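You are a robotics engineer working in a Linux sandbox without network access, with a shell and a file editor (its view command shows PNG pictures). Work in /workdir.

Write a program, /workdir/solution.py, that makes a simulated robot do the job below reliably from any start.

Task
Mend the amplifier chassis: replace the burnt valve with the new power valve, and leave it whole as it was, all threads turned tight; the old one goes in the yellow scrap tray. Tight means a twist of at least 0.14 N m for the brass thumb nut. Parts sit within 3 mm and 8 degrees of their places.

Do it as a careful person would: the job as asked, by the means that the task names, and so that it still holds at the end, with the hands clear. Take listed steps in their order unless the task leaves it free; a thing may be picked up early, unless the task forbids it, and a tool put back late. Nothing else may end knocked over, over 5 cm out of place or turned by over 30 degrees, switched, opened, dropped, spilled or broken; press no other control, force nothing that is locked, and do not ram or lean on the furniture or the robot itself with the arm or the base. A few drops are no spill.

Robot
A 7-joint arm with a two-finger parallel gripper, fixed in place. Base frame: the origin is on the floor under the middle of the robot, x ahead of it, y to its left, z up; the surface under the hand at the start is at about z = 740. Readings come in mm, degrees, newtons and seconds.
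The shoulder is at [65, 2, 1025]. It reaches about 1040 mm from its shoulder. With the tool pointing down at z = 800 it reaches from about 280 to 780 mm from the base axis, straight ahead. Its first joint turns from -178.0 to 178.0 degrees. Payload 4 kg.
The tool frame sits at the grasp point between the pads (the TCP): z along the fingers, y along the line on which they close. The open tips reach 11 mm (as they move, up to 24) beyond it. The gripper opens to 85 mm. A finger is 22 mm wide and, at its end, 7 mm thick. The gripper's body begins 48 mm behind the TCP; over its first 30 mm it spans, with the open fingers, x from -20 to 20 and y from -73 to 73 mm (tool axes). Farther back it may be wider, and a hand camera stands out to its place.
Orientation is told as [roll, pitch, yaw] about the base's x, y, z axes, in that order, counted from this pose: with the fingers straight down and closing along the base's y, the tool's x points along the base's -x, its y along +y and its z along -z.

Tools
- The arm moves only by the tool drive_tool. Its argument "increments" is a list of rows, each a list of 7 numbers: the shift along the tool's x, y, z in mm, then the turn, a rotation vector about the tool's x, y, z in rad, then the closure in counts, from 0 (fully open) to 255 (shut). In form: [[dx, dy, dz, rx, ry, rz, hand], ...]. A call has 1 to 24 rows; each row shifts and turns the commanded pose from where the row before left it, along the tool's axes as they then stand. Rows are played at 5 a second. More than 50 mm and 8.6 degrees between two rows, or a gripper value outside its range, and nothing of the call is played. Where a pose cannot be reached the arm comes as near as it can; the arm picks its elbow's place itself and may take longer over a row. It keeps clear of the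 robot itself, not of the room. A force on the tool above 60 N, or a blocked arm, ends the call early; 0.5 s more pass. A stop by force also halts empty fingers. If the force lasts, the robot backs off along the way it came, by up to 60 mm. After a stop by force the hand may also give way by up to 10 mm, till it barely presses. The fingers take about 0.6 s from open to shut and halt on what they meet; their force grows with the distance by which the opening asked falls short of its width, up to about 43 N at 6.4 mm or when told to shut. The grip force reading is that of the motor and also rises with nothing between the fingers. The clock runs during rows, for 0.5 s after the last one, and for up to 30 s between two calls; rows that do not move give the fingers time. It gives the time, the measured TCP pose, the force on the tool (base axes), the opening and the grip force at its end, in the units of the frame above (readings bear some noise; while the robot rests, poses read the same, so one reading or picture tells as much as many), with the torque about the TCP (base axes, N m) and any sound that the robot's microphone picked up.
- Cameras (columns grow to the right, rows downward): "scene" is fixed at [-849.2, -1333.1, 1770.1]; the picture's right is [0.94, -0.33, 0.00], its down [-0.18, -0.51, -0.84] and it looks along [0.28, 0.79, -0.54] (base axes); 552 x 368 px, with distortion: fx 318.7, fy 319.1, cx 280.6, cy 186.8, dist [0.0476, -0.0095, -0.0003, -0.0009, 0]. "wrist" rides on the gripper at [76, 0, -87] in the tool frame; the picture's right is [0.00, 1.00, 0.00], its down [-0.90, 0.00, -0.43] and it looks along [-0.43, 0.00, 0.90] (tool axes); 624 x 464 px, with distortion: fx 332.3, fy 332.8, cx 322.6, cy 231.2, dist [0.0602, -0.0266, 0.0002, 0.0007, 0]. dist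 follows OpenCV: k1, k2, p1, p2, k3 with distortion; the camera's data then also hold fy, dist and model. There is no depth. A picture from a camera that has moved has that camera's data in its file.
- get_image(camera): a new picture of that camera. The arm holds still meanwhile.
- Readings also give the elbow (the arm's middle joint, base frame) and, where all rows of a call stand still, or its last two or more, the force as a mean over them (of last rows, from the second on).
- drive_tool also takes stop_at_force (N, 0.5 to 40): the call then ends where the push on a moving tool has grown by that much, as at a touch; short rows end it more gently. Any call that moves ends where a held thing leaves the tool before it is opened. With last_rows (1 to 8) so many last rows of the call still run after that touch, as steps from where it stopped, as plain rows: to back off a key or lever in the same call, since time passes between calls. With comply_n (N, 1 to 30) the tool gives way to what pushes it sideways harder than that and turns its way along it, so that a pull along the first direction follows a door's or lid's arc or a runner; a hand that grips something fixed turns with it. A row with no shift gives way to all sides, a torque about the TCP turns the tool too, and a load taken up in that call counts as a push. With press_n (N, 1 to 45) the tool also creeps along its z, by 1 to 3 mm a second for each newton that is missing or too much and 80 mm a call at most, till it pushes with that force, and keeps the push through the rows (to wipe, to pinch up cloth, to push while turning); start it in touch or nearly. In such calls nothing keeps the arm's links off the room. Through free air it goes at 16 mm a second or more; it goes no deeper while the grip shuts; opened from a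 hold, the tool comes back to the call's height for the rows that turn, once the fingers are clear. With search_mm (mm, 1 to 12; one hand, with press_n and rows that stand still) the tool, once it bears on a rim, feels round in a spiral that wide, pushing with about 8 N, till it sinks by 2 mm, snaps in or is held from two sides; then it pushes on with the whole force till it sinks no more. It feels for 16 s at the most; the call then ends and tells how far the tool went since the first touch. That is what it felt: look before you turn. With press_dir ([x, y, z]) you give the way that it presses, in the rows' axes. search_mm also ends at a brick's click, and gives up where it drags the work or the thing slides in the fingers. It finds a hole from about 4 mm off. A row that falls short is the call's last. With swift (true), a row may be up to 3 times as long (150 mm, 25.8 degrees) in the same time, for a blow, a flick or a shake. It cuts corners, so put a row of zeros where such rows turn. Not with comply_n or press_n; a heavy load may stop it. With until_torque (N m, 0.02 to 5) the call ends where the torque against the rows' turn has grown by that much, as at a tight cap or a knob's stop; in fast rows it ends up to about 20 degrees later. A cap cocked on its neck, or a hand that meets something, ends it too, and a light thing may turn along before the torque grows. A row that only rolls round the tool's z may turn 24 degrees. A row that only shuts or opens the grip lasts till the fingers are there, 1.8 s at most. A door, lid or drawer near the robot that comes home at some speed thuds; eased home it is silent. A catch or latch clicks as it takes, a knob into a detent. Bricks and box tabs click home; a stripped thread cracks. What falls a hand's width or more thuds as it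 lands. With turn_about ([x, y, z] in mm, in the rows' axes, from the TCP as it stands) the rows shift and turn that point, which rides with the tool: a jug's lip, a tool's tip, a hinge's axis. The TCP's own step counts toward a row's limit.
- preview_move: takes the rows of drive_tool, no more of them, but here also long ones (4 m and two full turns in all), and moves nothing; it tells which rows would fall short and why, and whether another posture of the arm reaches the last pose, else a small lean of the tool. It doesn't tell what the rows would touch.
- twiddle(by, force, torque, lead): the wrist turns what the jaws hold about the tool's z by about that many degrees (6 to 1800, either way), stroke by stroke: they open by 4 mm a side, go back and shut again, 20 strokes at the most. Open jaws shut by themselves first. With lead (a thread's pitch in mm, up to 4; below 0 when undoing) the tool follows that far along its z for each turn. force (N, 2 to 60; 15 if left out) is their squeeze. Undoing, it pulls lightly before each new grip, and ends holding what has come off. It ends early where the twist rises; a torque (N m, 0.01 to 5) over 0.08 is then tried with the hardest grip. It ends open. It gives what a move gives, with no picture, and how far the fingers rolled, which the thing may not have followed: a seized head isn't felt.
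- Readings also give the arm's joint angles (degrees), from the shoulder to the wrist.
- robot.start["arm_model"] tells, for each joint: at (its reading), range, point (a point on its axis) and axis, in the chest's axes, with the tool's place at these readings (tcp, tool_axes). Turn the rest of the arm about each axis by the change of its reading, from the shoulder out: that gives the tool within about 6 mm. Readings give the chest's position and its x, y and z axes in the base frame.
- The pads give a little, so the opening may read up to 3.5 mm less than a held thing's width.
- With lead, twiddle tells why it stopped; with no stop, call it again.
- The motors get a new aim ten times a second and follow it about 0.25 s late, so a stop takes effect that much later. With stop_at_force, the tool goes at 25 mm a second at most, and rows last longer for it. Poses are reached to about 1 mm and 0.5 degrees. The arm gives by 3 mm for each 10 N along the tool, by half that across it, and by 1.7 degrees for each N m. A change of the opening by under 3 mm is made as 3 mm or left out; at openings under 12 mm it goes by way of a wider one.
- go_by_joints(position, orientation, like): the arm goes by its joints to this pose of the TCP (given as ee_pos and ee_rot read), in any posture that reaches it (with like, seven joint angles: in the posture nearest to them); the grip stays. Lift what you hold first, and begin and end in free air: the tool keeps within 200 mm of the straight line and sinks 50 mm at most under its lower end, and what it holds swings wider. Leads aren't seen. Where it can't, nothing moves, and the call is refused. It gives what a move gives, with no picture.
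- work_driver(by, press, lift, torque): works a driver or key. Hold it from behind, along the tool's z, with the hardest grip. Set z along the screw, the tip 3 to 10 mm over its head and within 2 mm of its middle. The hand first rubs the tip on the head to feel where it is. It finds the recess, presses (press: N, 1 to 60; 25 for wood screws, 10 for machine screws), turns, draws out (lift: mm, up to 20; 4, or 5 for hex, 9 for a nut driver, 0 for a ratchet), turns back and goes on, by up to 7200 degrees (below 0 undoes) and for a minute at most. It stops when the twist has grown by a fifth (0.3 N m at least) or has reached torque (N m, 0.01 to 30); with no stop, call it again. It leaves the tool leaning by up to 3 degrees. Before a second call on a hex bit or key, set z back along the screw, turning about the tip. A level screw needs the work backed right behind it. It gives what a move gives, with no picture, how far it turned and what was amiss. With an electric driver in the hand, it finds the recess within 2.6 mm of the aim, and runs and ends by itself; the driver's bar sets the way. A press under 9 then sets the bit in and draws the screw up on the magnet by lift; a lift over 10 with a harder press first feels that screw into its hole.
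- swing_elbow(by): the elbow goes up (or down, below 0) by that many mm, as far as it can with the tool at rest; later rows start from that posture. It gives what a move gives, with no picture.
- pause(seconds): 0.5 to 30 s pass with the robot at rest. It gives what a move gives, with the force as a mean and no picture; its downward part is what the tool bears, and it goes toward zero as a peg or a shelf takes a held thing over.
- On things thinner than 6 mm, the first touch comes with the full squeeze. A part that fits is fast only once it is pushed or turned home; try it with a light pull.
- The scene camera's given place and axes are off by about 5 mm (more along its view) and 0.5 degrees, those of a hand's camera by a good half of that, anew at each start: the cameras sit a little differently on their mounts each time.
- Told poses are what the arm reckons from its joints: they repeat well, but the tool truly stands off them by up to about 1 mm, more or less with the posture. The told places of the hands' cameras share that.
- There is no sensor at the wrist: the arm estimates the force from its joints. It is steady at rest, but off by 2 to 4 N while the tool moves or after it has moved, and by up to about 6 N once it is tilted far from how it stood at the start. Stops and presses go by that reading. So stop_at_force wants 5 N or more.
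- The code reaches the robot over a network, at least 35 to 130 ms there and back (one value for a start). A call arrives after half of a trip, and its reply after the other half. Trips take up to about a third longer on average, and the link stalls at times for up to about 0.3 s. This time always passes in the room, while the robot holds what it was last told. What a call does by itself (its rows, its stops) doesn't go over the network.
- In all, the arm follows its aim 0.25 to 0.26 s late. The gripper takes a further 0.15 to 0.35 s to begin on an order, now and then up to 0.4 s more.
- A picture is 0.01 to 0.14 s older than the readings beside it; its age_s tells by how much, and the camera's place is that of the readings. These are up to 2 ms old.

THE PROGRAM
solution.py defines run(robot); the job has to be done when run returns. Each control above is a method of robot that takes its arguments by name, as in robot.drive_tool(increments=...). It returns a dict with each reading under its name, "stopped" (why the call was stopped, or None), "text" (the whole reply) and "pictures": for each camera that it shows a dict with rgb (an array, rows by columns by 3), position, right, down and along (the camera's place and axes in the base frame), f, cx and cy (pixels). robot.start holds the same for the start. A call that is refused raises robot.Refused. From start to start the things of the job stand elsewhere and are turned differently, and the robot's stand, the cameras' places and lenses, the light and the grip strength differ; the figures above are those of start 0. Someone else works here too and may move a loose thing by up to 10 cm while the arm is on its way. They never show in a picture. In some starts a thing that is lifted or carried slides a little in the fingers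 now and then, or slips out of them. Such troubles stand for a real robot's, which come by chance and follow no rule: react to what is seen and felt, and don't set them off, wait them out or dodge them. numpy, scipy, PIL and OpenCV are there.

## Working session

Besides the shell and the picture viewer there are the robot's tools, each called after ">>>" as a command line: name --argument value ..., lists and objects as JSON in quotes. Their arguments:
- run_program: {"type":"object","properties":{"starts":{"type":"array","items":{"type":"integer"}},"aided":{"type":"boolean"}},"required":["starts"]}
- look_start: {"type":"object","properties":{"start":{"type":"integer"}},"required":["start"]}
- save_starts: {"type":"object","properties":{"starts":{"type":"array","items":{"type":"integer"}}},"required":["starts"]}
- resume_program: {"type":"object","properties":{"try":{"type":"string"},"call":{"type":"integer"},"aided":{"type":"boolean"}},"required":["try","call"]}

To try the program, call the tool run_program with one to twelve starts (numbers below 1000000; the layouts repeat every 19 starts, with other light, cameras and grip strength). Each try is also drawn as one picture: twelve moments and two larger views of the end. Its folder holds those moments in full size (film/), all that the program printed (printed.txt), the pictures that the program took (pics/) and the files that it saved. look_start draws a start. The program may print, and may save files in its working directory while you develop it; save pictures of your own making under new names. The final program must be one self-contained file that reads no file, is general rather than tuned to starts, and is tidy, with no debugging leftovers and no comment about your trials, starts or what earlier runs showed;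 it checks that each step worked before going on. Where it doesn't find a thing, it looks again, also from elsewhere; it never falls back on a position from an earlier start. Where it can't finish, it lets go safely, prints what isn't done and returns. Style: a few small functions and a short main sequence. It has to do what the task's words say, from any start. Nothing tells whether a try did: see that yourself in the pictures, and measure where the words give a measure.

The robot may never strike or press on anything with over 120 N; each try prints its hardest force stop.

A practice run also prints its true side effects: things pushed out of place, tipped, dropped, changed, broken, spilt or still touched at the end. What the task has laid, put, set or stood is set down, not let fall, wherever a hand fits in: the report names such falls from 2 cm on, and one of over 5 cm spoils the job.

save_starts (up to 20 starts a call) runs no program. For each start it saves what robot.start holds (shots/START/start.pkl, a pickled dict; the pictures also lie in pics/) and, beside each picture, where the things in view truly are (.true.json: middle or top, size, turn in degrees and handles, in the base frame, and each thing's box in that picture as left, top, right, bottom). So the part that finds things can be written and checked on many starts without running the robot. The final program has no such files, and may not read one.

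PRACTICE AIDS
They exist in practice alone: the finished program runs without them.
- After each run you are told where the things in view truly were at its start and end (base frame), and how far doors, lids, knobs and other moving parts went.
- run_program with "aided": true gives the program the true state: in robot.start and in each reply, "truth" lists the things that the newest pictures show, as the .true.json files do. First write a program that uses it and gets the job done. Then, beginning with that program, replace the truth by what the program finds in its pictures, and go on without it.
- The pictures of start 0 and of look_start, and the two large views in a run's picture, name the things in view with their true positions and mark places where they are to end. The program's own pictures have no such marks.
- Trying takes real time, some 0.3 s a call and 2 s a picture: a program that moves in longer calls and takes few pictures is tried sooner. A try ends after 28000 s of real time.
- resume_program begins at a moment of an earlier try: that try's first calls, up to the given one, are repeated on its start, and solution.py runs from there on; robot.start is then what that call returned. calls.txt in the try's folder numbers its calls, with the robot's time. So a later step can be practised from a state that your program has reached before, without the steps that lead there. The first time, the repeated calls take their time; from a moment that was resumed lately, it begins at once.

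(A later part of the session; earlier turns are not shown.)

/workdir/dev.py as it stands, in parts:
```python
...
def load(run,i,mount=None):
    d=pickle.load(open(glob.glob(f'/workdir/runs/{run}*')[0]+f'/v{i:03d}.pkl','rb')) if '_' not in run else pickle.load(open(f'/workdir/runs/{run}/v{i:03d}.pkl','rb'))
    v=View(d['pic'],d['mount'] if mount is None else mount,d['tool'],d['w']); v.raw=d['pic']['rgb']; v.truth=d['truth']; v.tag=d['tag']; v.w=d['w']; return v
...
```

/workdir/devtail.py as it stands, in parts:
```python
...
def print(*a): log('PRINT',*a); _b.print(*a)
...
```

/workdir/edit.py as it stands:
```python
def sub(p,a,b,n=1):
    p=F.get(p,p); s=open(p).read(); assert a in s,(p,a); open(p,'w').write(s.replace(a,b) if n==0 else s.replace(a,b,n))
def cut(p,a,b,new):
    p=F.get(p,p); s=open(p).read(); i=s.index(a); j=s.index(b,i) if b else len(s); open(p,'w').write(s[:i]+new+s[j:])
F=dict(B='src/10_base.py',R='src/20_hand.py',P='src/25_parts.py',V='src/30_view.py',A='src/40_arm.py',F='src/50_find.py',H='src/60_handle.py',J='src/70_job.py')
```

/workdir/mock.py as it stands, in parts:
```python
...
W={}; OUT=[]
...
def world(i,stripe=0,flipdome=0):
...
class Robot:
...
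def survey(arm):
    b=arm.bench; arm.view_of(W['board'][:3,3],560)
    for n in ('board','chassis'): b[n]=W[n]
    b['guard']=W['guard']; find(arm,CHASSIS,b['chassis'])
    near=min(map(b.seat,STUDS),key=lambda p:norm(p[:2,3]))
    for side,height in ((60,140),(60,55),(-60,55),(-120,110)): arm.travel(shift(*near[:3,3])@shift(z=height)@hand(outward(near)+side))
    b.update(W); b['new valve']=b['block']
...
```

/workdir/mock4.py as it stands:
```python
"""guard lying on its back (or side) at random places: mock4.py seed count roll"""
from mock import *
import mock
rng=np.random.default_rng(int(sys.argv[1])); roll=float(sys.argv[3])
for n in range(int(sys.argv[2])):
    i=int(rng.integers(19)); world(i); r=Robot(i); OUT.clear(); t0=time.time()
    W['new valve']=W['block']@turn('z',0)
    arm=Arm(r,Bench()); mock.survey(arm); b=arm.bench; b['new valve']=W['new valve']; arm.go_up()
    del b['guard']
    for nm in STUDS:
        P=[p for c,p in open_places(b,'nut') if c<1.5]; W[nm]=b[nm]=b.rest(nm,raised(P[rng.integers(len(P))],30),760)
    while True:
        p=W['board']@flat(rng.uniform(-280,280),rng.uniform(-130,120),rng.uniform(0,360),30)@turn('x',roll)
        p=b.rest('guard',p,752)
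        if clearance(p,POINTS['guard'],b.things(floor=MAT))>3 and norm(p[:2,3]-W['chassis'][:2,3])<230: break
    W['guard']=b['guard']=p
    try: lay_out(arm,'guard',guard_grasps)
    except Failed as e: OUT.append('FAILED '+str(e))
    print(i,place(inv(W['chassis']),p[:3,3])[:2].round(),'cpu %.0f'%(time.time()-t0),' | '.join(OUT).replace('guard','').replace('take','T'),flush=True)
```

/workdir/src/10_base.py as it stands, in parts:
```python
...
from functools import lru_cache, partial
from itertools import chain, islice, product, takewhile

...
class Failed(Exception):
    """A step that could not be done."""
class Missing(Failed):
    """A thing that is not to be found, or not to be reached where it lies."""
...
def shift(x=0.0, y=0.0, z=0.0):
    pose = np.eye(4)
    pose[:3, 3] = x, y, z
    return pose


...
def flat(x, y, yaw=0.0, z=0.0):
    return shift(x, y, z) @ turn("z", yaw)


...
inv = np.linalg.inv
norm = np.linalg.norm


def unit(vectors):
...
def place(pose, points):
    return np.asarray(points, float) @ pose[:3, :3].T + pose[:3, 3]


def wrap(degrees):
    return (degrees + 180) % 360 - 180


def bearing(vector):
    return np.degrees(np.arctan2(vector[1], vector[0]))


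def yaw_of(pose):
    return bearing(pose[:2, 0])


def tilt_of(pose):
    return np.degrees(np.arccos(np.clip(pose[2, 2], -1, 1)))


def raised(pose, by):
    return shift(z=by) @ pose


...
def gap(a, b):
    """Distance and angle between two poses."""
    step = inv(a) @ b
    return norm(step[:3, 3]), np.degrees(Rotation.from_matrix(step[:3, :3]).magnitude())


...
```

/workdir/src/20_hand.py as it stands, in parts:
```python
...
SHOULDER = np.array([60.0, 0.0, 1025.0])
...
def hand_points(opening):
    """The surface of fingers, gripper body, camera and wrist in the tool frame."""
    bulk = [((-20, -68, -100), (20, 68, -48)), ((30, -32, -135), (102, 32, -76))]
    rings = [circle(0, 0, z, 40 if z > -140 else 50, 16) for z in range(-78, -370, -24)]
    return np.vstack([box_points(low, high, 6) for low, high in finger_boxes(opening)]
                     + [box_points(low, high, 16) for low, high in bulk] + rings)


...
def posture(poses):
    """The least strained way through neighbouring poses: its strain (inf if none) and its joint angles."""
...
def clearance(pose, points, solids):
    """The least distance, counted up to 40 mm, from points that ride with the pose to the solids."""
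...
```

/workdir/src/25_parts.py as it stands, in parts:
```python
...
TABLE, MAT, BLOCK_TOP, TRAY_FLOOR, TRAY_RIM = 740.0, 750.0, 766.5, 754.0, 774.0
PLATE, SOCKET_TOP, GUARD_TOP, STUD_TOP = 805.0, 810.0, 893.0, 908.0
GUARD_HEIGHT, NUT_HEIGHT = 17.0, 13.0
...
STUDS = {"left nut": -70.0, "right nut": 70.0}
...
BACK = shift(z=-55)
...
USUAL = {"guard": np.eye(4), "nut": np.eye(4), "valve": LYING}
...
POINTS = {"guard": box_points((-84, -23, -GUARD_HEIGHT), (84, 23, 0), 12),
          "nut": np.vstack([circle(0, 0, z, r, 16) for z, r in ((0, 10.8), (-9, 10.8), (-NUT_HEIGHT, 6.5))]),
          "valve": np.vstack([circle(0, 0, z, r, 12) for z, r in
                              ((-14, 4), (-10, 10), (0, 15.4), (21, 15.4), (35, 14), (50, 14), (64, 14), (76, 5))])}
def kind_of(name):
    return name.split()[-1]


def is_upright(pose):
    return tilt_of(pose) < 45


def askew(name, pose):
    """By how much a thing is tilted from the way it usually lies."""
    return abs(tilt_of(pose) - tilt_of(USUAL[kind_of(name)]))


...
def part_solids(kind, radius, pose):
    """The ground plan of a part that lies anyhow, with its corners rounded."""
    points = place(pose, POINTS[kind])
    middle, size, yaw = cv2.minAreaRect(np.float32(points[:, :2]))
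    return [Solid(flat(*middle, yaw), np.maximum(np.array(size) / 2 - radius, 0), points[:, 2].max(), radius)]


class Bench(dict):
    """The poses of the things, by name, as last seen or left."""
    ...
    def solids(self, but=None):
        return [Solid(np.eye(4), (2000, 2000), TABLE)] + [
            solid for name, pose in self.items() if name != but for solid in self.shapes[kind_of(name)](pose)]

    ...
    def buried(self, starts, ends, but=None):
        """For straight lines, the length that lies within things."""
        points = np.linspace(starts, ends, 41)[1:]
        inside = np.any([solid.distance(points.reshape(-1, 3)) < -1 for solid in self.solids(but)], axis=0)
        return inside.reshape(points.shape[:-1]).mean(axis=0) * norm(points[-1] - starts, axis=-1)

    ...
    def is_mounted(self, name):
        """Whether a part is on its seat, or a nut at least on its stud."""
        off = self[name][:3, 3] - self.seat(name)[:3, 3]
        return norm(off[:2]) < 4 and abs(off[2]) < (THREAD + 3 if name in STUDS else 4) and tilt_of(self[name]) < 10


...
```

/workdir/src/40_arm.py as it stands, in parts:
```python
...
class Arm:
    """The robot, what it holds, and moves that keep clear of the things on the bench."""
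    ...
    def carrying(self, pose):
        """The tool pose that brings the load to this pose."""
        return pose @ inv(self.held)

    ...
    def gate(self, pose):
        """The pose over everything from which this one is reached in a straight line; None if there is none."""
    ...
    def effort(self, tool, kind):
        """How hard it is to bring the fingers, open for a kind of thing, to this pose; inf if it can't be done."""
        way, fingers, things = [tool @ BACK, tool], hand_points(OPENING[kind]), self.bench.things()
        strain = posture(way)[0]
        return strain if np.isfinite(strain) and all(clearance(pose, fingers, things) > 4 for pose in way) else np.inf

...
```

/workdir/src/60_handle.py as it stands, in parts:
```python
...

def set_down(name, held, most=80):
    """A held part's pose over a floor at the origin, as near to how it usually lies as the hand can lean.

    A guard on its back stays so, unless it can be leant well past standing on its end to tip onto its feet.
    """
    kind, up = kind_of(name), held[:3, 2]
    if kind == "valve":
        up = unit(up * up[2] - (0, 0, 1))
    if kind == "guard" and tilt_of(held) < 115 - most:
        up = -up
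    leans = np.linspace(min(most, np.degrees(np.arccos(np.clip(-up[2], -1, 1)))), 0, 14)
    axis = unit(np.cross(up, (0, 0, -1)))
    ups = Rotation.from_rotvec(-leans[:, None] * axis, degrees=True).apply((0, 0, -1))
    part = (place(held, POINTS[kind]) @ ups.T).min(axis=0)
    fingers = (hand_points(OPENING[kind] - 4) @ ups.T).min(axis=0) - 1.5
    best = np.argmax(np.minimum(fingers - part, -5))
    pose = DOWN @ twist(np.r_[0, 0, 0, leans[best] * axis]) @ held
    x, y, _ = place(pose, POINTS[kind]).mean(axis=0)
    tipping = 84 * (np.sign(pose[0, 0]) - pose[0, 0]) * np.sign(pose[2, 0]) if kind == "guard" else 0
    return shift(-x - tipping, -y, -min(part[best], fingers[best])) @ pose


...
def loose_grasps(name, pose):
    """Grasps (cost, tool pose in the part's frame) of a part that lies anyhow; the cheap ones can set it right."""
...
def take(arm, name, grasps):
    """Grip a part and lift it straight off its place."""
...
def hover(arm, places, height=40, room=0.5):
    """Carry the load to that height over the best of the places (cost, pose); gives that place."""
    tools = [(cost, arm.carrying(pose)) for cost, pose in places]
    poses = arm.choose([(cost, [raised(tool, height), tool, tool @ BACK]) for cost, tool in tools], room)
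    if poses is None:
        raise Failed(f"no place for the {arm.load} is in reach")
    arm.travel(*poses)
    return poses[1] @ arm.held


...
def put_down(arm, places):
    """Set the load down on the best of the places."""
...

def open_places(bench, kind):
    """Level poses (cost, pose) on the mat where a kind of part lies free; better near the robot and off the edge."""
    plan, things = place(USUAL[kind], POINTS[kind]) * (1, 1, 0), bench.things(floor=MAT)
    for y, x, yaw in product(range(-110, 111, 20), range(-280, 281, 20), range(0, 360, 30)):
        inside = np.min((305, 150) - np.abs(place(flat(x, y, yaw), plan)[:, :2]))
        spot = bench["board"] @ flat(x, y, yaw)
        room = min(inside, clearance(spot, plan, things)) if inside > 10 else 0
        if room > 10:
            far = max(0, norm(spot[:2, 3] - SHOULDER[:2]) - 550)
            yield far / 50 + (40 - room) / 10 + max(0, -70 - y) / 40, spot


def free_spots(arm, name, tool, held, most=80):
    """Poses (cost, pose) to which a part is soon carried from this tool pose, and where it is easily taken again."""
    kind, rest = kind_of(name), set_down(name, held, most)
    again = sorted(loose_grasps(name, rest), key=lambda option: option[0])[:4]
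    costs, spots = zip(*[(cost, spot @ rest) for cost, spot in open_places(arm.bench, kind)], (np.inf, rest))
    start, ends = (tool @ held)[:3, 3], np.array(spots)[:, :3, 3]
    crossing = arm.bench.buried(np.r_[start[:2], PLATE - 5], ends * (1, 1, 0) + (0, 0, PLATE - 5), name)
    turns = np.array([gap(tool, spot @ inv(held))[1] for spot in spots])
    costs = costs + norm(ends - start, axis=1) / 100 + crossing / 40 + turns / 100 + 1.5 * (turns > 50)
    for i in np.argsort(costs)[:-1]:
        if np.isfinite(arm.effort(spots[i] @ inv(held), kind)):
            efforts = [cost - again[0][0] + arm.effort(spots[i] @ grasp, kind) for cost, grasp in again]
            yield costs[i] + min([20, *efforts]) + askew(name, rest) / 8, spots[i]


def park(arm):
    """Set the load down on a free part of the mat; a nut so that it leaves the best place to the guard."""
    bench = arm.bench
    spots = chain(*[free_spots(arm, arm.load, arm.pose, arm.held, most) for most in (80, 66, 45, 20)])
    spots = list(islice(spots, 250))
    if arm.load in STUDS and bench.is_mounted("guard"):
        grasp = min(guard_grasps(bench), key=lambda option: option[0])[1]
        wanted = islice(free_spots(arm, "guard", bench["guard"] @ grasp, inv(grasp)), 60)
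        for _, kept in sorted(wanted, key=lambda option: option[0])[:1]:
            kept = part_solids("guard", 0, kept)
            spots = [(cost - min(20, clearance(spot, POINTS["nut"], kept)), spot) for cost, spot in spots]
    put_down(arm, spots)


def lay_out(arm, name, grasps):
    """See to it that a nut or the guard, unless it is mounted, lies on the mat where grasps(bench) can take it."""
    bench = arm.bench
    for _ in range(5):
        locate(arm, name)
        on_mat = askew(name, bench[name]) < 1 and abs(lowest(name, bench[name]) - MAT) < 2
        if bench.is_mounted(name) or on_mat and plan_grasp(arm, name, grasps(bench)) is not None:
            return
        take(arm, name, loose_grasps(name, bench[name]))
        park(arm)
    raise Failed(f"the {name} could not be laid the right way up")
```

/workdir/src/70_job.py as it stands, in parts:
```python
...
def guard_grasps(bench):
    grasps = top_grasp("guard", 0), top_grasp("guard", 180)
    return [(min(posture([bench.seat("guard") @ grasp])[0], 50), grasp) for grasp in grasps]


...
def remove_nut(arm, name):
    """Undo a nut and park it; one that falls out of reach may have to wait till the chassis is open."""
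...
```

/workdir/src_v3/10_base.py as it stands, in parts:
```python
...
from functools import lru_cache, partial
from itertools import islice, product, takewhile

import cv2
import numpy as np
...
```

```bash
cd /workdir && python3 - <<'E'
from edit import *
sub('H','''    if kind == "guard" and tilt_of(held) < 115 - most:
        up = -up
''','''    if kind == "guard" and tilt_of(held) < min(115 - most, 65):
        up, most = -up, 90
''')
sub('H','key=lambda option: option[0])[:4]','key=lambda option: option[0])[:24]')
sub('H','''            efforts = [cost - again[0][0] + arm.effort(spots[i] @ grasp, kind) for cost, grasp in again]
            yield costs[i] + min([20, *efforts]) + askew(name, rest) / 8, spots[i]
''','''            efforts = (cost - again[0][0] + arm.effort(spots[i] @ grasp, kind) for cost, grasp in again)
            yield costs[i] + min(islice(filter(np.isfinite, efforts), 4), default=20), spots[i]
''')
cut('H','def park(','def lay_out','''def sparing_guard(arm, spots):
    """The spots for a nut, dearer where they take the best place from the guard."""
    grasp = min(guard_grasps(arm.bench), key=cost_of)[1]
    wanted = islice(free_spots(arm, "guard", arm.bench["guard"] @ grasp, inv(grasp), 0), 60)
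    kept = [solid for _, pose in sorted(wanted, key=cost_of)[:1] for solid in part_solids("guard", 0, pose)]
    return [(cost - min(20, clearance(spot, POINTS["nut"], kept)), spot) for cost, spot in spots]


def park(arm):
    """Set the load down on a free part of the mat, with the hand leaning less if it has to."""
    for most in (80, 66, 45, 20):
        spots = islice(free_spots(arm, arm.load, arm.pose, arm.held, most), 250)
        with suppress(Missing):
            return put_down(arm, sparing_guard(arm, spots) if arm.load in STUDS and arm.bench.is_mounted("guard") else spots)
    raise Failed(f"there is no room on the mat for the {arm.load}")


''')
sub('H','held, most=80):\n    """Poses','held, most):\n    """Poses')
sub('H','raise Failed(f"no place for the {arm.load} is in reach")','raise Missing(f"no place for the {arm.load} is in reach")')
sub('B','import chain, islice,','import islice,')
sub('B','from itertools import islice, product, takewhile\n','from itertools import islice, product, takewhile\nfrom operator import itemgetter\n')
sub('B','norm = np.linalg.norm\n','norm = np.linalg.norm\ncost_of = itemgetter(0)\n')
sub('H','key=lambda option: option[0]','key=cost_of',0)
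sub('J','key=lambda option: option[0]','key=cost_of',0)
sub('mock4.py','if c<1.5]','if c<3]')
E
grep -n "Missing" src/*.py
(OMP_NUM_THREADS=1 timeout 560 python3 mock4.py 1 20 180 > m4a.txt 2>&1 &  OMP_NUM_THREADS=1 timeout 560 python3 mock4.py 2 20 180 > m4b.txt 2>&1; wait); cat m4a.txt m4b.txt
```

```text
src/10_base.py:21:class Missing(Failed):
src/50_find.py:182:    raise Missing(f"the {name} was not found")
src/60_handle.py:94:        raise Missing(f"the {name} is out of reach")
src/60_handle.py:146:        raise Missing(f"no place for the {arm.load} is in reach")
src/60_handle.py:220:        with suppress(Missing):
src/70_job.py:152:    with suppress(Missing):
src/70_job.py:217:    with suppress(Missing):
8 [165.  -7.] cpu 8 T  lean133 tilt47 z-14 | put (120,30)t80 askew53 | put (60,-110)t0
18 [-211.   88.] cpu 15 T  lean180 tilt0 z-8 | put (20,-110)t0 askew180 | T  lean133 tilt47 z-14 | put (-160,-110)t80 askew53 | put (40,-110)t0
18 [-224.   32.] cpu 14 T  lean180 tilt0 z-8 | put (-260,50)t0 askew180 | T  lean133 tilt47 z-14 | put (-220,-110)t80 askew53
16 [-25. 208.] cpu 6 FAILED the  is out of reach
10 [106. -97.] cpu 17 T  lean180 tilt0 z-8 | put (100,-30)t0 askew180 | T  lean143 tilt37 z-13 | put (120,3)t80 askew63 | put (100,-10)t0
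10 [  54. -107.] cpu 14 T  lean180 tilt0 z-8 | put (100,-50)t0 askew180 | T  lean133 tilt47 z-14 | put (120,30)t80 askew53
17 [215.  34.] cpu 35 T  lean168 tilt12 z-10 | put (100,-10)t12 askew180 | T  lean180 tilt0 z-8 | put (100,-10)t0 askew180 | T  lean180 tilt0 z-8 | put (100,-10)t0 askew180 | T  lean180 tilt0 z-8 | put (100,-10)t0 askew180 | T  lean180 tilt0 z-8 | put (100,-10)t0 askew180 | FAILED the  could not be laid the right way up
6 [-210.  -24.] cpu 9 T  lean122 tilt58 z-14 | put (-240,-3)t80 askew42
13 [135. 138.] cpu 22 T  lean122 tilt58 z-14 | put (120,-3)t80 askew42 | put (120,-30)t0 | put (120,-30)t0 | put (120,-30)t0 | put (120,-30)t0 | FAILED the  could not be laid the right way up
2 [121. 174.] cpu 28 T  lean143 tilt37 z-13 | put (0,110)t37 askew180 | T  lean143 tilt37 z-13 | put (-0,110)t37 askew180 | T  lean143 tilt37 z-13 | put (-0,110)t37 askew180 | T  lean143 tilt37 z-13 | put (-0,110)t37 askew180 | T  lean143 tilt37 z-13 | put (-0,110)t37 askew180 | FAILED the  could not be laid the right way up
0 [-57. 156.] cpu 26 T  lean133 tilt47 z-14 | put (60,10)t47 askew180 | T  lean133 tilt47 z-14 | put (60,10)t47 askew180 | T  lean133 tilt47 z-14 | put (60,10)t47 askew180 | T  lean133 tilt47 z-14 | put (60,10)t47 askew180 | T  lean133 tilt47 z-14 | put (60,10)t47 askew180 | FAILED the  could not be laid the right way up
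15 [-176.   40.] cpu 5 FAILED the  is out of reach
18 [  56. -134.] cpu 7 T  lean143 tilt37 z-13 | put (-107,-110)t80 askew63 | put (-180,-110)t12
6 [-126.  176.] cpu 8 T  lean168 tilt12 z-10 | put (-240,-10)t12 askew180 | T  lean133 tilt47 z-14 | put (-240,10)t80 askew53
2 [ -98. -105.] cpu 7 T  lean133 tilt47 z-14 | FAILED there is no room on the mat for the 
16 [-126.  143.] cpu 17 T  lean122 tilt58 z-14 | put (98,-48)t66 askew56 | put (60,-70)t0 | put (60,-70)t0 | put (60,-70)t0 | put (60,-70)t0 | FAILED the  could not be laid the right way up
11 [-175.  -53.] cpu 8 T  lean143 tilt37 z-13 | put (120,3)t80 askew63 | FAILED the  is out of reach
13 [ 60. 150.] cpu 5 FAILED the  is out of reach
3 [ 100. -107.] cpu 26 T  lean143 tilt37 z-13 | put (-7,-110)t80 askew63 | put (-56,-110)t45 askew13 | put (-56,-110)t45 askew13 | put (-56,-110)t45 askew13 | put (-56,-110)t45 askew13 | FAILED the  could not be laid the right way up
14 [-155. -143.] cpu 20 T  lean133 tilt47 z-14 | put (-220,-50)t47 askew180 | T  lean143 tilt37 z-13 | put (-220,-50)t37 askew180 | T  lean143 tilt37 z-13 | put (-220,-50)t37 askew180 | T  lean143 tilt37 z-13 | put (-220,-50)t37 askew180 | T  lean143 tilt37 z-13 | put (-220,-50)t37 askew180 | FAILED the  could not be laid the right way up
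15 [-48. 188.] cpu 6 FAILED the  is out of reach
5 [-80. 173.] cpu 16 T  lean122 tilt58 z-14 | put (-176,64)t80 askew42 | put (-200,30)t0 | put (-220,-30)t12
12 [-185.   15.] cpu 14 T  lean180 tilt0 z-8 | put (-260,50)t0 askew180 | T  lean122 tilt58 z-14 | put (-127,-110)t80 askew42 | FAILED there is no room on the mat for the 
1 [ 36. 169.] cpu 10 T  lean180 tilt0 z-8 | put (-220,30)t0 askew180 | T  lean133 tilt47 z-14 | put (-165,90)t80 askew53
4 [-155. -119.] cpu 9 T  lean133 tilt47 z-14 | put (-220,-90)t80 askew53
10 [  80. -117.] cpu 15 T  lean180 tilt0 z-8 | put (100,-30)t0 askew180 | T  lean143 tilt37 z-13 | put (120,12)t74 askew69 | put (100,-30)t0
16 [-31. 167.] cpu 5 FAILED the  is out of reach
1 [-208.  -34.] cpu 6 T  lean133 tilt47 z-14 | put (-200,5)t80 askew53
16 [210. -59.] cpu 5 T  lean122 tilt58 z-14 | put (114,34)t80 askew42
   REFUSED [ 87.  18.  30. 119.  44.  35. -97.] [ 87.   4.  30. 119.  44.  35. -97.]
   REFUSED [ 87.  18.  30. 119.  44.  35. -97.] [ 87.  11.  30. 119.  44.  35. -97.]
   REFUSED [ 87.  18.  30. 119.  44.  35. -97.] [ 87.  15.  30. 119.  44.  35. -97.]
   REFUSED [ 87.  18.  30. 119.  44.  35. -97.] [ 87.   4.  30. 119.  44.  35. -97.]
   REFUSED [ 87.  18.  30. 119.  44.  35. -97.] [ 87.  11.  30. 119.  44.  35. -97.]
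   REFUSED [ 87.  18.  30. 119.  44.  35. -97.] [ 87.  15.  30. 119.  44.  35. -97.]
10 [-87. 149.] cpu 19 T  lean143 tilt37 z-13 | put (127,56)t80 askew63 | put (120,-30)t0 | put (120,-30)t0 | put (120,-30)t0 | put (120,-30)t0 | FAILED the  could not be laid the right way up
7 [-225.  -14.] cpu 16 T  lean133 tilt47 z-14 | put (-160,110)t80 askew53 | put (-200,110)t0 | put (-200,110)t0 | put (-200,110)t0 | put (-200,110)t0 | FAILED the  could not be laid the right way up
14 [141. 162.] cpu 9 T  lean180 tilt0 z-8 | put (-100,-110)t0 askew180 | T  lean133 tilt47 z-14 | put (-215,-50)t80 askew53 | put (-200,-50)t12
4 [  43. -157.] cpu 7 T  lean143 tilt37 z-13 | put (-142,-90)t74 askew69
14 [-220.  -50.] cpu 8 T  lean143 tilt37 z-13 | put (-147,-90)t80 askew63
6 [-181.   88.] cpu 11 T  lean168 tilt12 z-10 | put (-240,-10)t12 askew180 | T  lean143 tilt37 z-13 | put (-240,43)t80 askew63
8 [157. -87.] cpu 6 T  lean133 tilt47 z-14 | put (120,-10)t80 askew53 | FAILED the  is out of reach
18 [-223.  -28.] cpu 21 T  lean180 tilt0 z-8 | put (-240,-30)t0 askew180 | T  lean180 tilt0 z-8 | put (-240,-30)t0 askew180 | T  lean180 tilt0 z-8 | put (-240,-30)t0 askew180 | T  lean180 tilt0 z-8 | put (-240,-30)t0 askew180 | T  lean180 tilt0 z-8 | put (-240,-30)t0 askew180 | FAILED the  could not be laid the right way up
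2 [188.  74.] cpu 7 T  lean143 tilt37 z-13 | put (120,103)t80 askew63
8 [  55. -114.] cpu 10 T  lean143 tilt37 z-13 | FAILED there is no room on the mat for the 
12 [-158. -116.] cpu 13 T  lean180 tilt0 z-8 | FAILED there is no room on the mat for the 
```

```bash
cd /workdir && python3 - <<'E'
from edit import *
cut('H','def open_places(','def sparing_guard','''def open_places(bench, kind):
    """Level poses (cost, pose) on the mat where a kind of part lies free; better near the robot and off the edge."""
    plan, things = place(USUAL[kind], POINTS[kind]) * (1, 1, 0), bench.things(floor=MAT)
    for y, x, yaw in product(range(-110, 111, 20), range(-280, 281, 20), range(0, 360, 30)):
        inside = np.min((305, 150) - np.abs(place(flat(x, y, yaw), plan)[:, :2]))
        spot = bench["board"] @ flat(x, y, yaw)
        room = min(inside, clearance(spot, plan, things)) if inside > 4 else 0
        if room > 4:
            far = max(0, norm(spot[:2, 3] - SHOULDER[:2]) - 550)
            yield far / 50 + (40 - room) / 10 + max(0, 10 - room) + max(0, -70 - y) / 40, spot


def free_spots(arm, name, tool, held, most):
    """Poses (cost, pose) to which a part is soon carried from this tool pose; first those where it is easily retaken."""
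    kind, rest, awkward = kind_of(name), set_down(name, held, most), []
    lies = shift(z=GUARD_HEIGHT) if kind == "guard" and tilt_of(rest) < 90 else rest
    again = sorted(loose_grasps(name, lies), key=cost_of)[:4 if askew(name, lies) < 90 else 16]
    costs, spots = zip(*open_places(arm.bench, kind), (np.inf, tool))
    start, ends = (tool @ held)[:3, 3], (np.array(spots) @ rest)[:, :3, 3]
    crossing = arm.bench.buried(np.r_[start[:2], PLATE - 5], ends * (1, 1, 0) + (0, 0, PLATE - 5), name)
    turns = np.array([gap(tool, spot @ rest @ inv(held))[1] for spot in spots])
    costs = costs + norm(ends - start, axis=1) / 100 + crossing / 40 + turns / 100 + 1.5 * (turns > 50)
    for i in np.argsort(costs)[:-1]:
        if np.isfinite(arm.effort(spots[i] @ rest @ inv(held), kind)):
            efforts = [cost - again[0][0] + arm.effort(spots[i] @ lies @ grasp, kind) for cost, grasp in again]
            if np.isfinite(efforts).any():
                yield costs[i] + min(efforts), spots[i] @ rest
            else:
                awkward.append((costs[i] + 30, spots[i] @ rest))
    yield from awkward


''')
E
(OMP_NUM_THREADS=1 timeout 570 python3 mock4.py 1 20 180 > m4a.txt 2>&1 &  OMP_NUM_THREADS=1 timeout 570 python3 mock4.py 2 20 180 > m4b.txt 2>&1; wait); cat m4a.txt m4b.txt | grep -v REFUSED
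```

```text
8 [165.  -7.] cpu 8 T  lean133 tilt47 z-14 | put (100,-10)t80 askew53
18 [-211.   88.] cpu 14 T  lean180 tilt0 z-8 | put (20,-110)t0 askew180 | T  lean133 tilt47 z-14 | put (-160,-110)t80 askew53 | put (40,-110)t0
18 [-224.   32.] cpu 13 T  lean180 tilt0 z-8 | put (-260,50)t0 askew180 | T  lean133 tilt47 z-14 | put (-220,-110)t80 askew53
16 [-25. 208.] cpu 6 FAILED the  is out of reach
10 [106. -97.] cpu 12 T  lean180 tilt0 z-8 | put (100,-30)t0 askew180 | T  lean143 tilt37 z-13 | put (100,3)t80 askew63
10 [  54. -107.] cpu 12 T  lean180 tilt0 z-8 | put (100,-50)t0 askew180 | T  lean133 tilt47 z-14 | put (120,50)t80 askew53
17 [215.  34.] cpu 25 T  lean168 tilt12 z-10 | put (100,-10)t12 askew180 | T  lean180 tilt0 z-8 | put (100,-10)t0 askew180 | T  lean180 tilt0 z-8 | put (100,-10)t0 askew180 | T  lean180 tilt0 z-8 | put (100,-10)t0 askew180 | T  lean180 tilt0 z-8 | put (100,-10)t0 askew180 | FAILED the  could not be laid the right way up
6 [-210.  -24.] cpu 6 T  lean122 tilt58 z-14 | put (-240,-3)t80 askew42
13 [135. 138.] cpu 6 T  lean122 tilt58 z-14 | put (100,77)t80 askew42 | put (80,10)t12
2 [121. 174.] cpu 5 T  lean143 tilt37 z-13 | put (120,63)t80 askew63
   JUMP [ -42.44   73.64   38.97  121.51   57.1  -116.69  168.16] [-112.67   83.98  -54.91  122.39   75.75  -25.26 -155.31] draw_back release
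   JUMP [-118.1    70.87  -66.22  127.08   75.59  -20.5  -169.21] [ -39.8    53.71   52.82  127.13   69.62 -115.04  156.64] go_up travel
0 [-57. 156.] cpu 6 T  lean133 tilt47 z-14 | put (120,90)t80 askew53 | put (80,-50)t0
15 [-176.   40.] cpu 3 FAILED the  is out of reach
18 [  56. -134.] cpu 5 T  lean143 tilt37 z-13 | put (-127,-110)t80 askew63
6 [-126.  176.] cpu 6 T  lean168 tilt12 z-10 | put (-240,-10)t12 askew180 | T  lean133 tilt47 z-14 | put (-240,30)t80 askew53
2 [ -98. -105.] cpu 6 T  lean133 tilt47 z-14 | FAILED there is no room on the mat for the 
16 [-126.  143.] cpu 10 T  lean122 tilt58 z-14 | put (42,92)t66 askew56 | put (80,70)t12 | put (80,70)t12 | put (80,70)t12 | put (80,70)t12 | FAILED the  could not be laid the right way up
11 [-175.  -53.] cpu 5 T  lean143 tilt37 z-13 | put (-253,-110)t80 askew63
13 [ 60. 150.] cpu 3 FAILED the  is out of reach
3 [ 100. -107.] cpu 5 T  lean143 tilt37 z-13 | put (-193,96)t80 askew63
14 [-155. -143.] cpu 5 T  lean133 tilt47 z-14 | put (-220,-110)t80 askew53
15 [-48. 188.] cpu 6 FAILED the  is out of reach
5 [-80. 173.] cpu 12 T  lean122 tilt58 z-14 | put (-176,44)t80 askew42 | put (-220,-30)t12
12 [-185.   15.] cpu 14 T  lean180 tilt0 z-8 | put (-260,-50)t0 askew180 | T  lean122 tilt58 z-14 | put (-260,57)t80 askew42 | put (-120,-110)t0
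1 [ 36. 169.] cpu 11 T  lean180 tilt0 z-8 | put (-220,30)t0 askew180 | T  lean133 tilt47 z-14 | put (-165,90)t80 askew53
4 [-155. -119.] cpu 20 T  lean133 tilt47 z-14 | put (-240,10)t80 askew53 | put (-240,-30)t12 | put (-240,-30)t12 | put (-240,-30)t12 | put (-240,-30)t12 | FAILED the  could not be laid the right way up
10 [  80. -117.] cpu 12 T  lean180 tilt0 z-8 | put (100,-30)t0 askew180 | T  lean143 tilt37 z-13 | put (100,32)t74 askew69
16 [-31. 167.] cpu 7 FAILED the  is out of reach
1 [-208.  -34.] cpu 8 T  lean133 tilt47 z-14 | put (-200,25)t80 askew53
16 [210. -59.] cpu 5 T  lean122 tilt58 z-14 | put (114,34)t80 askew42
10 [-87. 149.] cpu 5 T  lean143 tilt37 z-13 | put (-147,110)t80 askew63
7 [-225.  -14.] cpu 9 T  lean133 tilt47 z-14 | put (-160,110)t80 askew53 | put (-200,110)t0 | put (-200,110)t0 | put (-200,110)t0 | put (-200,110)t0 | FAILED the  could not be laid the right way up
14 [141. 162.] cpu 6 T  lean180 tilt0 z-8 | put (-100,-110)t0 askew180 | T  lean133 tilt47 z-14 | put (-140,-110)t80 askew53
4 [  43. -157.] cpu 4 T  lean143 tilt37 z-13 | put (-142,-90)t74 askew69
14 [-220.  -50.] cpu 4 T  lean143 tilt37 z-13 | put (-147,-90)t80 askew63
6 [-181.   88.] cpu 7 T  lean168 tilt12 z-10 | put (-240,-10)t12 askew180 | T  lean143 tilt37 z-13 | put (-240,43)t80 askew63
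8 [157. -87.] cpu 5 T  lean133 tilt47 z-14 | put (100,-10)t80 askew53
18 [-223.  -28.] cpu 14 T  lean180 tilt0 z-8 | put (-240,-30)t0 askew180 | T  lean180 tilt0 z-8 | put (-240,-30)t0 askew180 | T  lean180 tilt0 z-8 | put (-240,-30)t0 askew180 | T  lean180 tilt0 z-8 | put (-240,-30)t0 askew180 | T  lean180 tilt0 z-8 | put (-240,-30)t0 askew180 | FAILED the  could not be laid the right way up
2 [188.  74.] cpu 5 T  lean143 tilt37 z-13 | put (120,63)t80 askew63
8 [  55. -114.] cpu 7 T  lean143 tilt37 z-13 | FAILED there is no room on the mat for the 
12 [-158. -116.] cpu 6 T  lean180 tilt0 z-8 | put (-200,-110)t0 askew180 | T  lean143 tilt37 z-13 | put (-253,-110)t80 askew63
```

```bash
cd /workdir && python3 - <<'E'
from edit import *
sub('H','[:4 if askew(name, lies) < 90 else 16]','[:2 if askew(name, lies) < 8 else 16]')
sub('H','''    costs = costs + norm(ends - start, axis=1) / 100 + crossing / 40 + turns / 100 + 1.5 * (turns > 50)
''','''    ways = norm(ends[:, :2] - start[:2], axis=1)
    costs = costs + ways / 100 + 5 * (ways < 30) + crossing / 40 + turns / 100 + 1.5 * (turns > 50)
''')
E
(OMP_NUM_THREADS=1 timeout 570 python3 mock4.py 1 20 180 > m4a.txt 2>&1 &  OMP_NUM_THREADS=1 timeout 570 python3 mock4.py 2 20 180 > m4b.txt 2>&1; wait); cat m4a.txt m4b.txt | grep FAILED
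```

```text
16 [-25. 208.] cpu 3 FAILED the  is out of reach
15 [-176.   40.] cpu 3 FAILED the  is out of reach
2 [ -98. -105.] cpu 7 T  lean133 tilt47 z-14 | FAILED there is no room on the mat for the 
16 [-126.  143.] cpu 12 T  lean122 tilt58 z-14 | put (-162,92)t66 askew56 | put (71,-63)t20 askew27 | put (60,-70)t0 | put (60,-70)t0 | put (60,-70)t0 | FAILED the  could not be laid the right way up
13 [ 60. 150.] cpu 3 FAILED the  is out of reach
15 [-48. 188.] cpu 3 FAILED the  is out of reach
16 [-31. 167.] cpu 3 FAILED the  is out of reach
8 [  55. -114.] cpu 6 T  lean143 tilt37 z-13 | FAILED there is no room on the mat for the 
```

```bash
cd /workdir && (OMP_NUM_THREADS=1 timeout 575 python3 mock.py 0 1 2 3 4 5 6 7 8 9 > ma.txt 2>&1 &  OMP_NUM_THREADS=1 timeout 575 python3 mock.py 10 11 12 13 14 15 16 17 18 > mb.txt 2>&1; wait); cat ma.txt mb.txt
```

```text
The amplifier is mended.
0 sim 621 calls 207 cpu 19 put left(-40,110)t0 | put right(80,-70)t0 | put guard(60,50)t0 | take burnt lean45 tilt45 z52 | put burnt(250,-75)t45 | take new lean20 tilt20 z58 | put new(-107,-58)t20 | put guard(-130,-42)t0
   REFUSED [ 134.   39.   79.   83.  -35.   90. -102.] [  60.   17.    0.   78.   -0.   71. -120.]
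   REFUSED [ 134.   39.   79.   83.  -35.   90. -102.] [  97.   28.   40.   80.  -18.   80. -111.]
   REFUSED [ 115.   34.   60.   81.  -26.   85. -106.] [  97.   28.   40.   80.  -18.   80. -111.]
   REFUSED [ 115.   34.   60.   81.  -26.   85. -106.] [  50.   15.    0.   75.    0.   90. -109.]
   REFUSED [ 115.   34.   60.   81.  -26.   85. -106.] [  83.   24.   30.   78.  -13.   87. -107.]
   REFUSED [ 115.   34.   60.   81.  -26.   85. -106.] [  99.   29.   45.   80.  -20.   86. -107.]
   REFUSED [ 78.  18.  -0. 106.  25.  43. 116.] [ 52.  25.  -0.  96. -26.  53. -97.]
   REFUSED [ 78.  18.  -0. 106.  25.  43. 116.] [ 65.  21.  -0. 101.  -1.  48.  10.]
   REFUSED [ 78.  18.  -0. 106.  25.  43. 116.] [ 71.  20.  -0. 104.  12.  45.  63.]
   REFUSED [ 78.  18.  -0. 106.  25.  43. 116.] [ 78.   4.  -0. 106.  25.  43. 116.]
   REFUSED [ 78.  18.  -0. 106.  25.  43. 116.] [ 78.  11.  -0. 106.  25.  43. 116.]
   REFUSED [ 78.  18.  -0. 106.  25.  43. 116.] [ 78.  15.  -0. 106.  25.  43. 116.]
   REFUSED [ 78.  18.  -0. 106.  25.  43. 116.] [ 78.   4.  -0. 106.  25.  43. 116.]
   REFUSED [ 78.  18.  -0. 106.  25.  43. 116.] [ 78.  11.  -0. 106.  25.  43. 116.]
   REFUSED [ 78.  18.  -0. 106.  25.  43. 116.] [ 78.  15.  -0. 106.  25.  43. 116.]
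   JUMP [  6.56  49.38 -89.49 104.63  54.86  58.04 168.43] [102.07  49.94  88.03 102.21 -72.94  85.59 -76.22] swing travel
The amplifier is mended.
1 sim 683 calls 248 cpu 23 take new lean55 tilt39 z62 | put new(205,60)t55 | put left(-159,-110)t0 | put right(40,110)t0 | put guard(-220,10)t0 | take burnt lean45 tilt45 z52 | put burnt(247,-71)t25 askew22 | take new lean20 tilt20 z58 | put new(14,-59)t20 | put guard(-13,-51)t0
The amplifier is mended.
2 sim 595 calls 207 cpu 20 put left(-260,-90)t0 | put right(100,-70)t0 | put guard(60,90)t0 | take burnt lean45 tilt45 z52 | put burnt(249,-80)t45 | take new lean20 tilt20 z58 | put new(-82,-47)t20 | put guard(-108,-35)t0
The amplifier is mended.
3 sim 736 calls 269 cpu 29 take new lean104 tilt18 z45 | put new(-227,94)t14 | take new lean45 tilt47 z45 | put new(205,60)t45 | take new lean20 tilt20 z46 | put new(205,60)t20 | put left(-220,-30)t0 | put right(100,-110)t0 | put guard(-180,-110)t0 | take burnt lean45 tilt45 z48 | put burnt(249,-70)t45 | take new lean15 tilt15 z54 | put new(1,-14)t15 | put guard(-27,-13)t0
The amplifier is mended.
4 sim 620 calls 207 cpu 16 put left(-140,-90)t0 | put right(141,30)t0 | put guard(20,-90)t0 | take burnt lean45 tilt45 z48 | put burnt(195,-79)t45 | take new lean20 tilt20 z58 | put new(-15,31)t20 | put guard(-43,30)t0
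The amplifier is mended.
5 sim 700 calls 260 cpu 24 take new lean55 tilt39 z50 | put new(205,60)t55 | take new lean20 tilt20 z46 | put new(205,60)t20 | put left(100,-90)t0 | put right(120,-50)t0 | put guard(-240,10)t0 | take burnt lean45 tilt45 z48 | put burnt(249,-73)t45 | take new lean35 tilt35 z46 | put new(17,-5)t35 | put guard(-4,-23)t0
   REFUSED [117.  38.  83.  92. -34.  83. -91.] [ 50.  15.   0.  75.   0.  90. -95.]
   REFUSED [117.  38.  83.  92. -34.  83. -91.] [ 83.  26.  42.  84. -17.  87. -93.]
   REFUSED [117.  38.  83.  92. -34.  83. -91.] [100.  32.  63.  88. -26.  85. -92.]
The amplifier is mended.
6 sim 646 calls 232 cpu 23 take new lean55 tilt39 z44 | put new(205,60)t55 | put left(-239,-90)t0 | put right(181,-110)t0 | put guard(0,110)t0 | take burnt lean45 tilt45 z52 | put burnt(189,-27)t45 | take new lean20 tilt20 z50 | put new(-6,-67)t20 | put guard(-34,-69)t0
The amplifier is mended.
7 sim 594 calls 208 cpu 16 put left(-240,-90)t0 | put right(100,-50)t0 | put guard(40,-110)t0 | take burnt lean45 tilt45 z48 | put burnt(249,-71)t45 | take new lean35 tilt35 z46 | put new(-43,-9)t35 | put guard(-69,-20)t0
The amplifier is mended.
8 sim 680 calls 250 cpu 22 take new lean104 tilt17 z63 | put new(52,-91)t14 | take new lean55 tilt37 z44 | put new(205,60)t55 | put left(-260,-90)t0 | put right(100,-50)t0 | put guard(60,-110)t0 | take burnt lean45 tilt45 z48 | put burnt(249,-81)t45 | take new lean35 tilt35 z46 | put new(-39,-15)t35 | put guard(-63,-29)t0
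The amplifier is mended.
9 sim 707 calls 255 cpu 24 take new lean104 tilt12 z45 | put new(105,74)t14 | take new lean55 tilt37 z44 | put new(205,60)t55 | put left(-260,-90)t0 | put right(120,10)t0 | put guard(-180,90)t0 | take burnt lean45 tilt45 z52 | put burnt(249,-70)t45 | take new lean15 tilt15 z54 | put new(-34,-61)t15 | put guard(-62,-68)t0
The amplifier is mended.
10 sim 601 calls 206 cpu 18 put left(-260,-70)t0 | put right(120,-90)t0 | put guard(100,-30)t0 | take burnt lean45 tilt45 z48 | put burnt(250,-69)t45 | take new lean35 tilt35 z46 | put new(-27,9)t35 | put guard(-44,-13)t0
The amplifier is mended.
11 sim 687 calls 235 cpu 22 take new lean55 tilt44 z44 | put new(205,60)t55 | put left(-240,-70)t0 | put right(100,-30)t0 | put guard(40,-90)t0 | take burnt lean45 tilt45 z48 | put burnt(249,-81)t45 | take new lean35 tilt35 z46 | put new(-39,15)t35 | put guard(-65,6)t0
Trouble: there is no room on the mat for the guard.
Trouble: there is no room on the mat for the guard.
Trouble: there is no room on the mat for the guard.
Trouble: there is no room on the mat for the guard.
Trouble: there is no room on the mat for the guard.
Trouble: there is no room on the mat for the guard.
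Not done: take off the guard; tell which valve is burnt; take out the burnt valve; have both nuts at hand; plug in the new valve; put the guard back; tighten the left nut; tighten the right nut; see the burnt valve lie in the tray.
12 sim 288 calls 94 cpu 45 take new lean55 tilt44 z44 | put new(205,60)t55 | put left(-259,-70)t0 | put right(121,10)t0 | put guard(-26,-6)t17 askew18
The amplifier is mended.
13 sim 788 calls 272 cpu 28 take new lean92 tilt26 z56 | put new(79,-22)t2 | take new lean45 tilt47 z45 | put new(205,60)t45 | take new lean25 tilt25 z46 | put new(205,60)t25 | put left(-280,-109)t0 | put right(0,-110)t0 | put guard(80,-50)t0 | take burnt lean45 tilt45 z52 | put burnt(249,-80)t45 | take new lean20 tilt20 z58 | put new(-116,-47)t20 | put guard(-143,-42)t0
The amplifier is mended.
14 sim 701 calls 253 cpu 24 take new lean104 tilt17 z57 | put new(-172,111)t14 | take new lean45 tilt47 z45 | put new(205,60)t45 | put left(-200,30)t0 | put right(120,-111)t0 | put guard(-200,-70)t0 | take burnt lean45 tilt45 z52 | put burnt(249,-70)t45 | take new lean15 tilt15 z54 | put new(11,-17)t15 | put guard(-16,-12)t0
The amplifier is mended.
15 sim 704 calls 242 cpu 21 take new lean55 tilt39 z44 | put new(205,60)t55 | put left(101,-70)t0 | put right(-40,-90)t0 | put guard(80,-10)t0 | take burnt lean45 tilt45 z48 | put burnt(195,-69)t45 | take new lean15 tilt15 z54 | put new(-87,-2)t15 | put guard(-107,-22)t0
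The amplifier is mended.
16 sim 766 calls 281 cpu 26 take new lean92 tilt26 z44 | put new(104,-55)t2 | take new lean55 tilt37 z44 | put new(205,60)t55 | take new lean25 tilt25 z46 | put new(205,60)t25 | put left(100,-110)t0 | put right(80,30)t0 | put guard(100,-30)t0 | take burnt lean45 tilt45 z48 | put burnt(249,-81)t45 | take new lean25 tilt25 z54 | put new(-68,-20)t25 | put guard(-90,-38)t0
The amplifier is mended.
17 sim 666 calls 230 cpu 19 take new lean55 tilt44 z56 | put new(205,60)t55 | put left(-259,-70)t0 | put right(100,10)t0 | put guard(-100,-110)t0 | take burnt lean45 tilt45 z52 | put burnt(249,-80)t45 | take new lean20 tilt20 z50 | put new(-68,15)t20 | put guard(-96,16)t0
The amplifier is mended.
18 sim 661 calls 230 cpu 19 take new lean45 tilt47 z45 | put new(205,60)t45 | put left(-220,-50)t0 | put right(120,-70)t0 | put guard(20,-110)t0 | take burnt lean45 tilt45 z48 | put burnt(249,-81)t45 | take new lean35 tilt35 z46 | put new(-13,11)t35 | put guard(-40,4)t0
```

```bash
cd /workdir && cat > t70.py <<'E'
from mock import *
import mock
i=int(sys.argv[1]); world(i); r=Robot(i)
arm=Arm(r,Bench()); mock.survey(arm); b=arm.bench; b['new valve']=W['new valve']=W['block']
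for n in STUDS: remove_nut(arm,n)
print(OUT)
take(arm, "guard", [(cost, raised(grasp, -9)) for cost, grasp in guard_grasps(arm.bench)])
P=list(open_places(b,'guard')); print(len(P))
S=list(free_spots(arm,'guard',arm.pose,arm.held,80)); print(len(S))
for c,s in sorted(S,key=cost_of)[:30]:
    t=arm.carrying(s); q=inv(b['board'])@s
    print('%.1f'%c,q[:3,3].round(),'%.0f'%yaw_of(q),posture([raised(t,30),t,t@BACK])[0], 'bare',clearance(t,hand_points(round(arm.width)+9),b.solids()).round(1),clearance(t,hand_points(round(arm.width)+9),b.things()).round(1),arm.room(raised(t,30)),arm.gate(raised(t,30)) is not None)
for k,p in b.items(): q=inv(b['board'])@p; print(k,q[:3,3].round(),round(yaw_of(q)))
print(b['board'][:3,3],yaw_of(b['board']))
E
python3 t70.py 12
```

```text
['put left(-259,-70)t0', 'put right(121,10)t0']
36
8
6.0 [-140. -110.   24.] -0 0.4 bare 1.3 3.3 16.343826155445242 True
6.7 [-160. -110.   24.] -0 0.38080373697375913 bare 1.3 3.3 19.115117241353804 True
9.1 [-140. -110.   24.] 180 0.4 bare 1.3 3.3 16.343826155445175 True
9.9 [-160. -110.   24.] 180 0.38080373697374914 bare 1.3 3.3 19.115117241353737 True
10.8 [-180. -110.   24.] -0 0.2931388058683879 bare 1.3 3.3 21.889497082543016 True
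11.5 [-200. -110.   24.] -0 0.15579421052891718 bare 1.3 3.4 24.372066061922098 True
14.0 [-180. -110.   24.] 180 0.29313880586838503 bare 1.3 3.3 21.889497082542952 True
14.7 [-200. -110.   24.] 180 0.15579421052891296 bare 1.3 3.4 24.372066061922105 True
board [0. 0. 0.] 0
chassis [-73.  -7.  55.] -8
block [205.  60.  16.] 0
tray [222. -75.  20.] 0
new valve [205.  60.  16.] 0
burnt valve [-46. -11.  60.] -8
good valve [-101.   -3.   60.] -8
left nut [-259.  -70.   13.] 180
right nut [121.  10.  13.] 180
[345.74 405.79 750.  ] -46.0
```

```bash
cd /workdir && cat > t71.py <<'E'
from mock import *
for i in range(19):
    world(i); b=W['board']; o=f"{i:2d} board {b[:2,3].round()} r{norm(b[:2,3]):.0f} brg{bearing(b[:2,3]):.0f} yaw+90-brg {wrap(yaw_of(b)+90-bearing(b[:2,3])):.0f} "
    for k in ('chassis','tray','new valve'):
        q=inv(b)@W[k]; o+=f" | {k} {q[:2,3].round()} {bearing(q[:2,2]) if k=='new valve' and not is_upright(q) else yaw_of(q):.0f}"
    st=pickle.load(open(f'shots/{i}/start.pkl','rb'))
    print(o, st['ee_pos'], st['chest position'] if 'chest position' in st else '')
E
python3 t71.py; python3 - <<'E'
from PIL import Image
im=Image.new('RGB',(552*3,368*2))
import glob
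for k,i in enumerate((12,2,8,16,1,6)):
    im.paste(Image.open(glob.glob(f'/workdir/shots/{i}/pics/*scene.png')[0]),(552*(k%3),368*(k//3)))
im.save('/workdir/pics/a.png')
E
```

```text
 0 board [ 450. -210.] r497 brg-25 yaw+90-brg 25  | chassis [-130.  -42.] -35 | tray [222. -75.] 0 | new valve [205.  60.] 0 [375.9, -16.8, 1129.7] [0.2, -0.0, 1024.9]
 1 board [260. 516.] r578 brg63 yaw+90-brg 27  | chassis [-13. -51.] -16 | tray [222. -75.] 0 | new valve [231. 106.] -177 [367.0, 276.7, 1135.8] [0.1, -0.0, 1024.7]
 2 board [ 257. -367.] r448 brg-55 yaw+90-brg 12  | chassis [-108.  -35.] -24 | tray [222. -75.] -0 | new valve [205.  60.] -0 [331.2, -178.1, 1194.2] [0.1, 0.0, 1024.9]
 3 board [ 277. -520.] r589 brg-62 yaw+90-brg 16  | chassis [-27. -13.] -3 | tray [222. -74.] -0 | new valve [250.  88.] 131 [220.1, -367.2, 1139.0] [-0.1, 0.0, 1024.9]
 4 board [ 427. -454.] r623 brg-47 yaw+90-brg -43  | chassis [-43.  30.] 2 | tray [222. -75.] 0 | new valve [205.  60.] 0 [140.1, -349.4, 1109.2] [0.0, -0.1, 1024.9]
 5 board [ 586. -149.] r605 brg-14 yaw+90-brg 15  | chassis [ -4. -23.] 41 | tray [222. -77.] -0 | new valve [256.  93.] 148 [397.0, -231.9, 1114.6] [0.1, 0.1, 1024.7]
 6 board [211. 532.] r573 brg68 yaw+90-brg -25  | chassis [-34. -69.] 4 | tray [217. -27.] 169 | new valve [230. 115.] 167 [-143.4, 347.9, 1109.4] [0.1, -0.0, 1024.7]
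 7 board [ 264. -570.] r628 brg-65 yaw+90-brg 22  | chassis [-69. -20.] 23 | tray [222. -75.] -0 | new valve [205.  60.] -0 [8.6, -375.7, 1180.5] [-0.1, -0.1, 1025.0]
 8 board [571. 329.] r659 brg30 yaw+90-brg 15  | chassis [-63. -29.] 31 | tray [222. -75.] 0 | new valve [197. 116.] -12 [368.3, -75.9, 1169.4] [-0.0, 0.1, 1024.7]
 9 board [469. 372.] r599 brg38 yaw+90-brg 10  | chassis [-62. -68.] 14 | tray [222. -75.] 0 | new valve [254.  92.] 122 [413.1, 74.1, 1124.8] [-0.0, -0.1, 1024.6]
10 board [589. 129.] r603 brg12 yaw+90-brg 32  | chassis [-44. -13.] 53 | tray [223. -73.] 0 | new valve [205.  60.] 0 [458.5, 34.0, 1118.1] [0.0, -0.2, 1024.7]
11 board [534. 307.] r616 brg30 yaw+90-brg 14  | chassis [-65.   6.] 18 | tray [222. -75.] 0 | new valve [176. 143.] -21 [246.6, 283.7, 1154.7] [0.0, 0.1, 1024.8]
12 board [346. 406.] r533 brg50 yaw+90-brg -6  | chassis [-73.  -7.] -8 | tray [222. -75.] 0 | new valve [249.  86.] 128 [159.9, 340.2, 1181.4] [0.1, 0.1, 1024.8]
13 board [ 303. -594.] r667 brg-63 yaw+90-brg 20  | chassis [-143.  -42.] -10 | tray [222. -75.] -0 | new valve [259.  78.] 132 [-64.7, -371.1, 1139.5] [-0.1, 0.1, 1024.7]
14 board [ 500. -210.] r542 brg-23 yaw+90-brg 23  | chassis [-16. -12.] -11 | tray [222. -75.] 0 | new valve [217. 121.] 28 [275.6, -339.7, 1130.1] [-0.0, 0.2, 1024.8]
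15 board [632. 134.] r646 brg12 yaw+90-brg -11  | chassis [-107.  -22.] 45 | tray [222. -75.] -0 | new valve [266. 121.] 173 [366.9, -81.9, 1167.6] [-0.1, -0.2, 1024.6]
16 board [ 488. -502.] r700 brg-46 yaw+90-brg 1  | chassis [-90. -38.] 38 | tray [222. -75.] -0 | new valve [261. 104.] 140 [24.3, -375.5, 1112.3] [-0.1, -0.0, 1024.7]
17 board [439. 330.] r549 brg37 yaw+90-brg 6  | chassis [-96.  16.] -3 | tray [222. -75.] 0 | new valve [175. 105.] 9 [368.4, 74.3, 1189.3] [0.1, -0.1, 1024.6]
18 board [ 350. -489.] r601 brg-54 yaw+90-brg 7  | chassis [-40.   4.] 14 | tray [222. -75.] 0 | new valve [231. 157.] -93 [406.1, -187.4, 1100.3] [0.1, 0.0, 1024.7]
```

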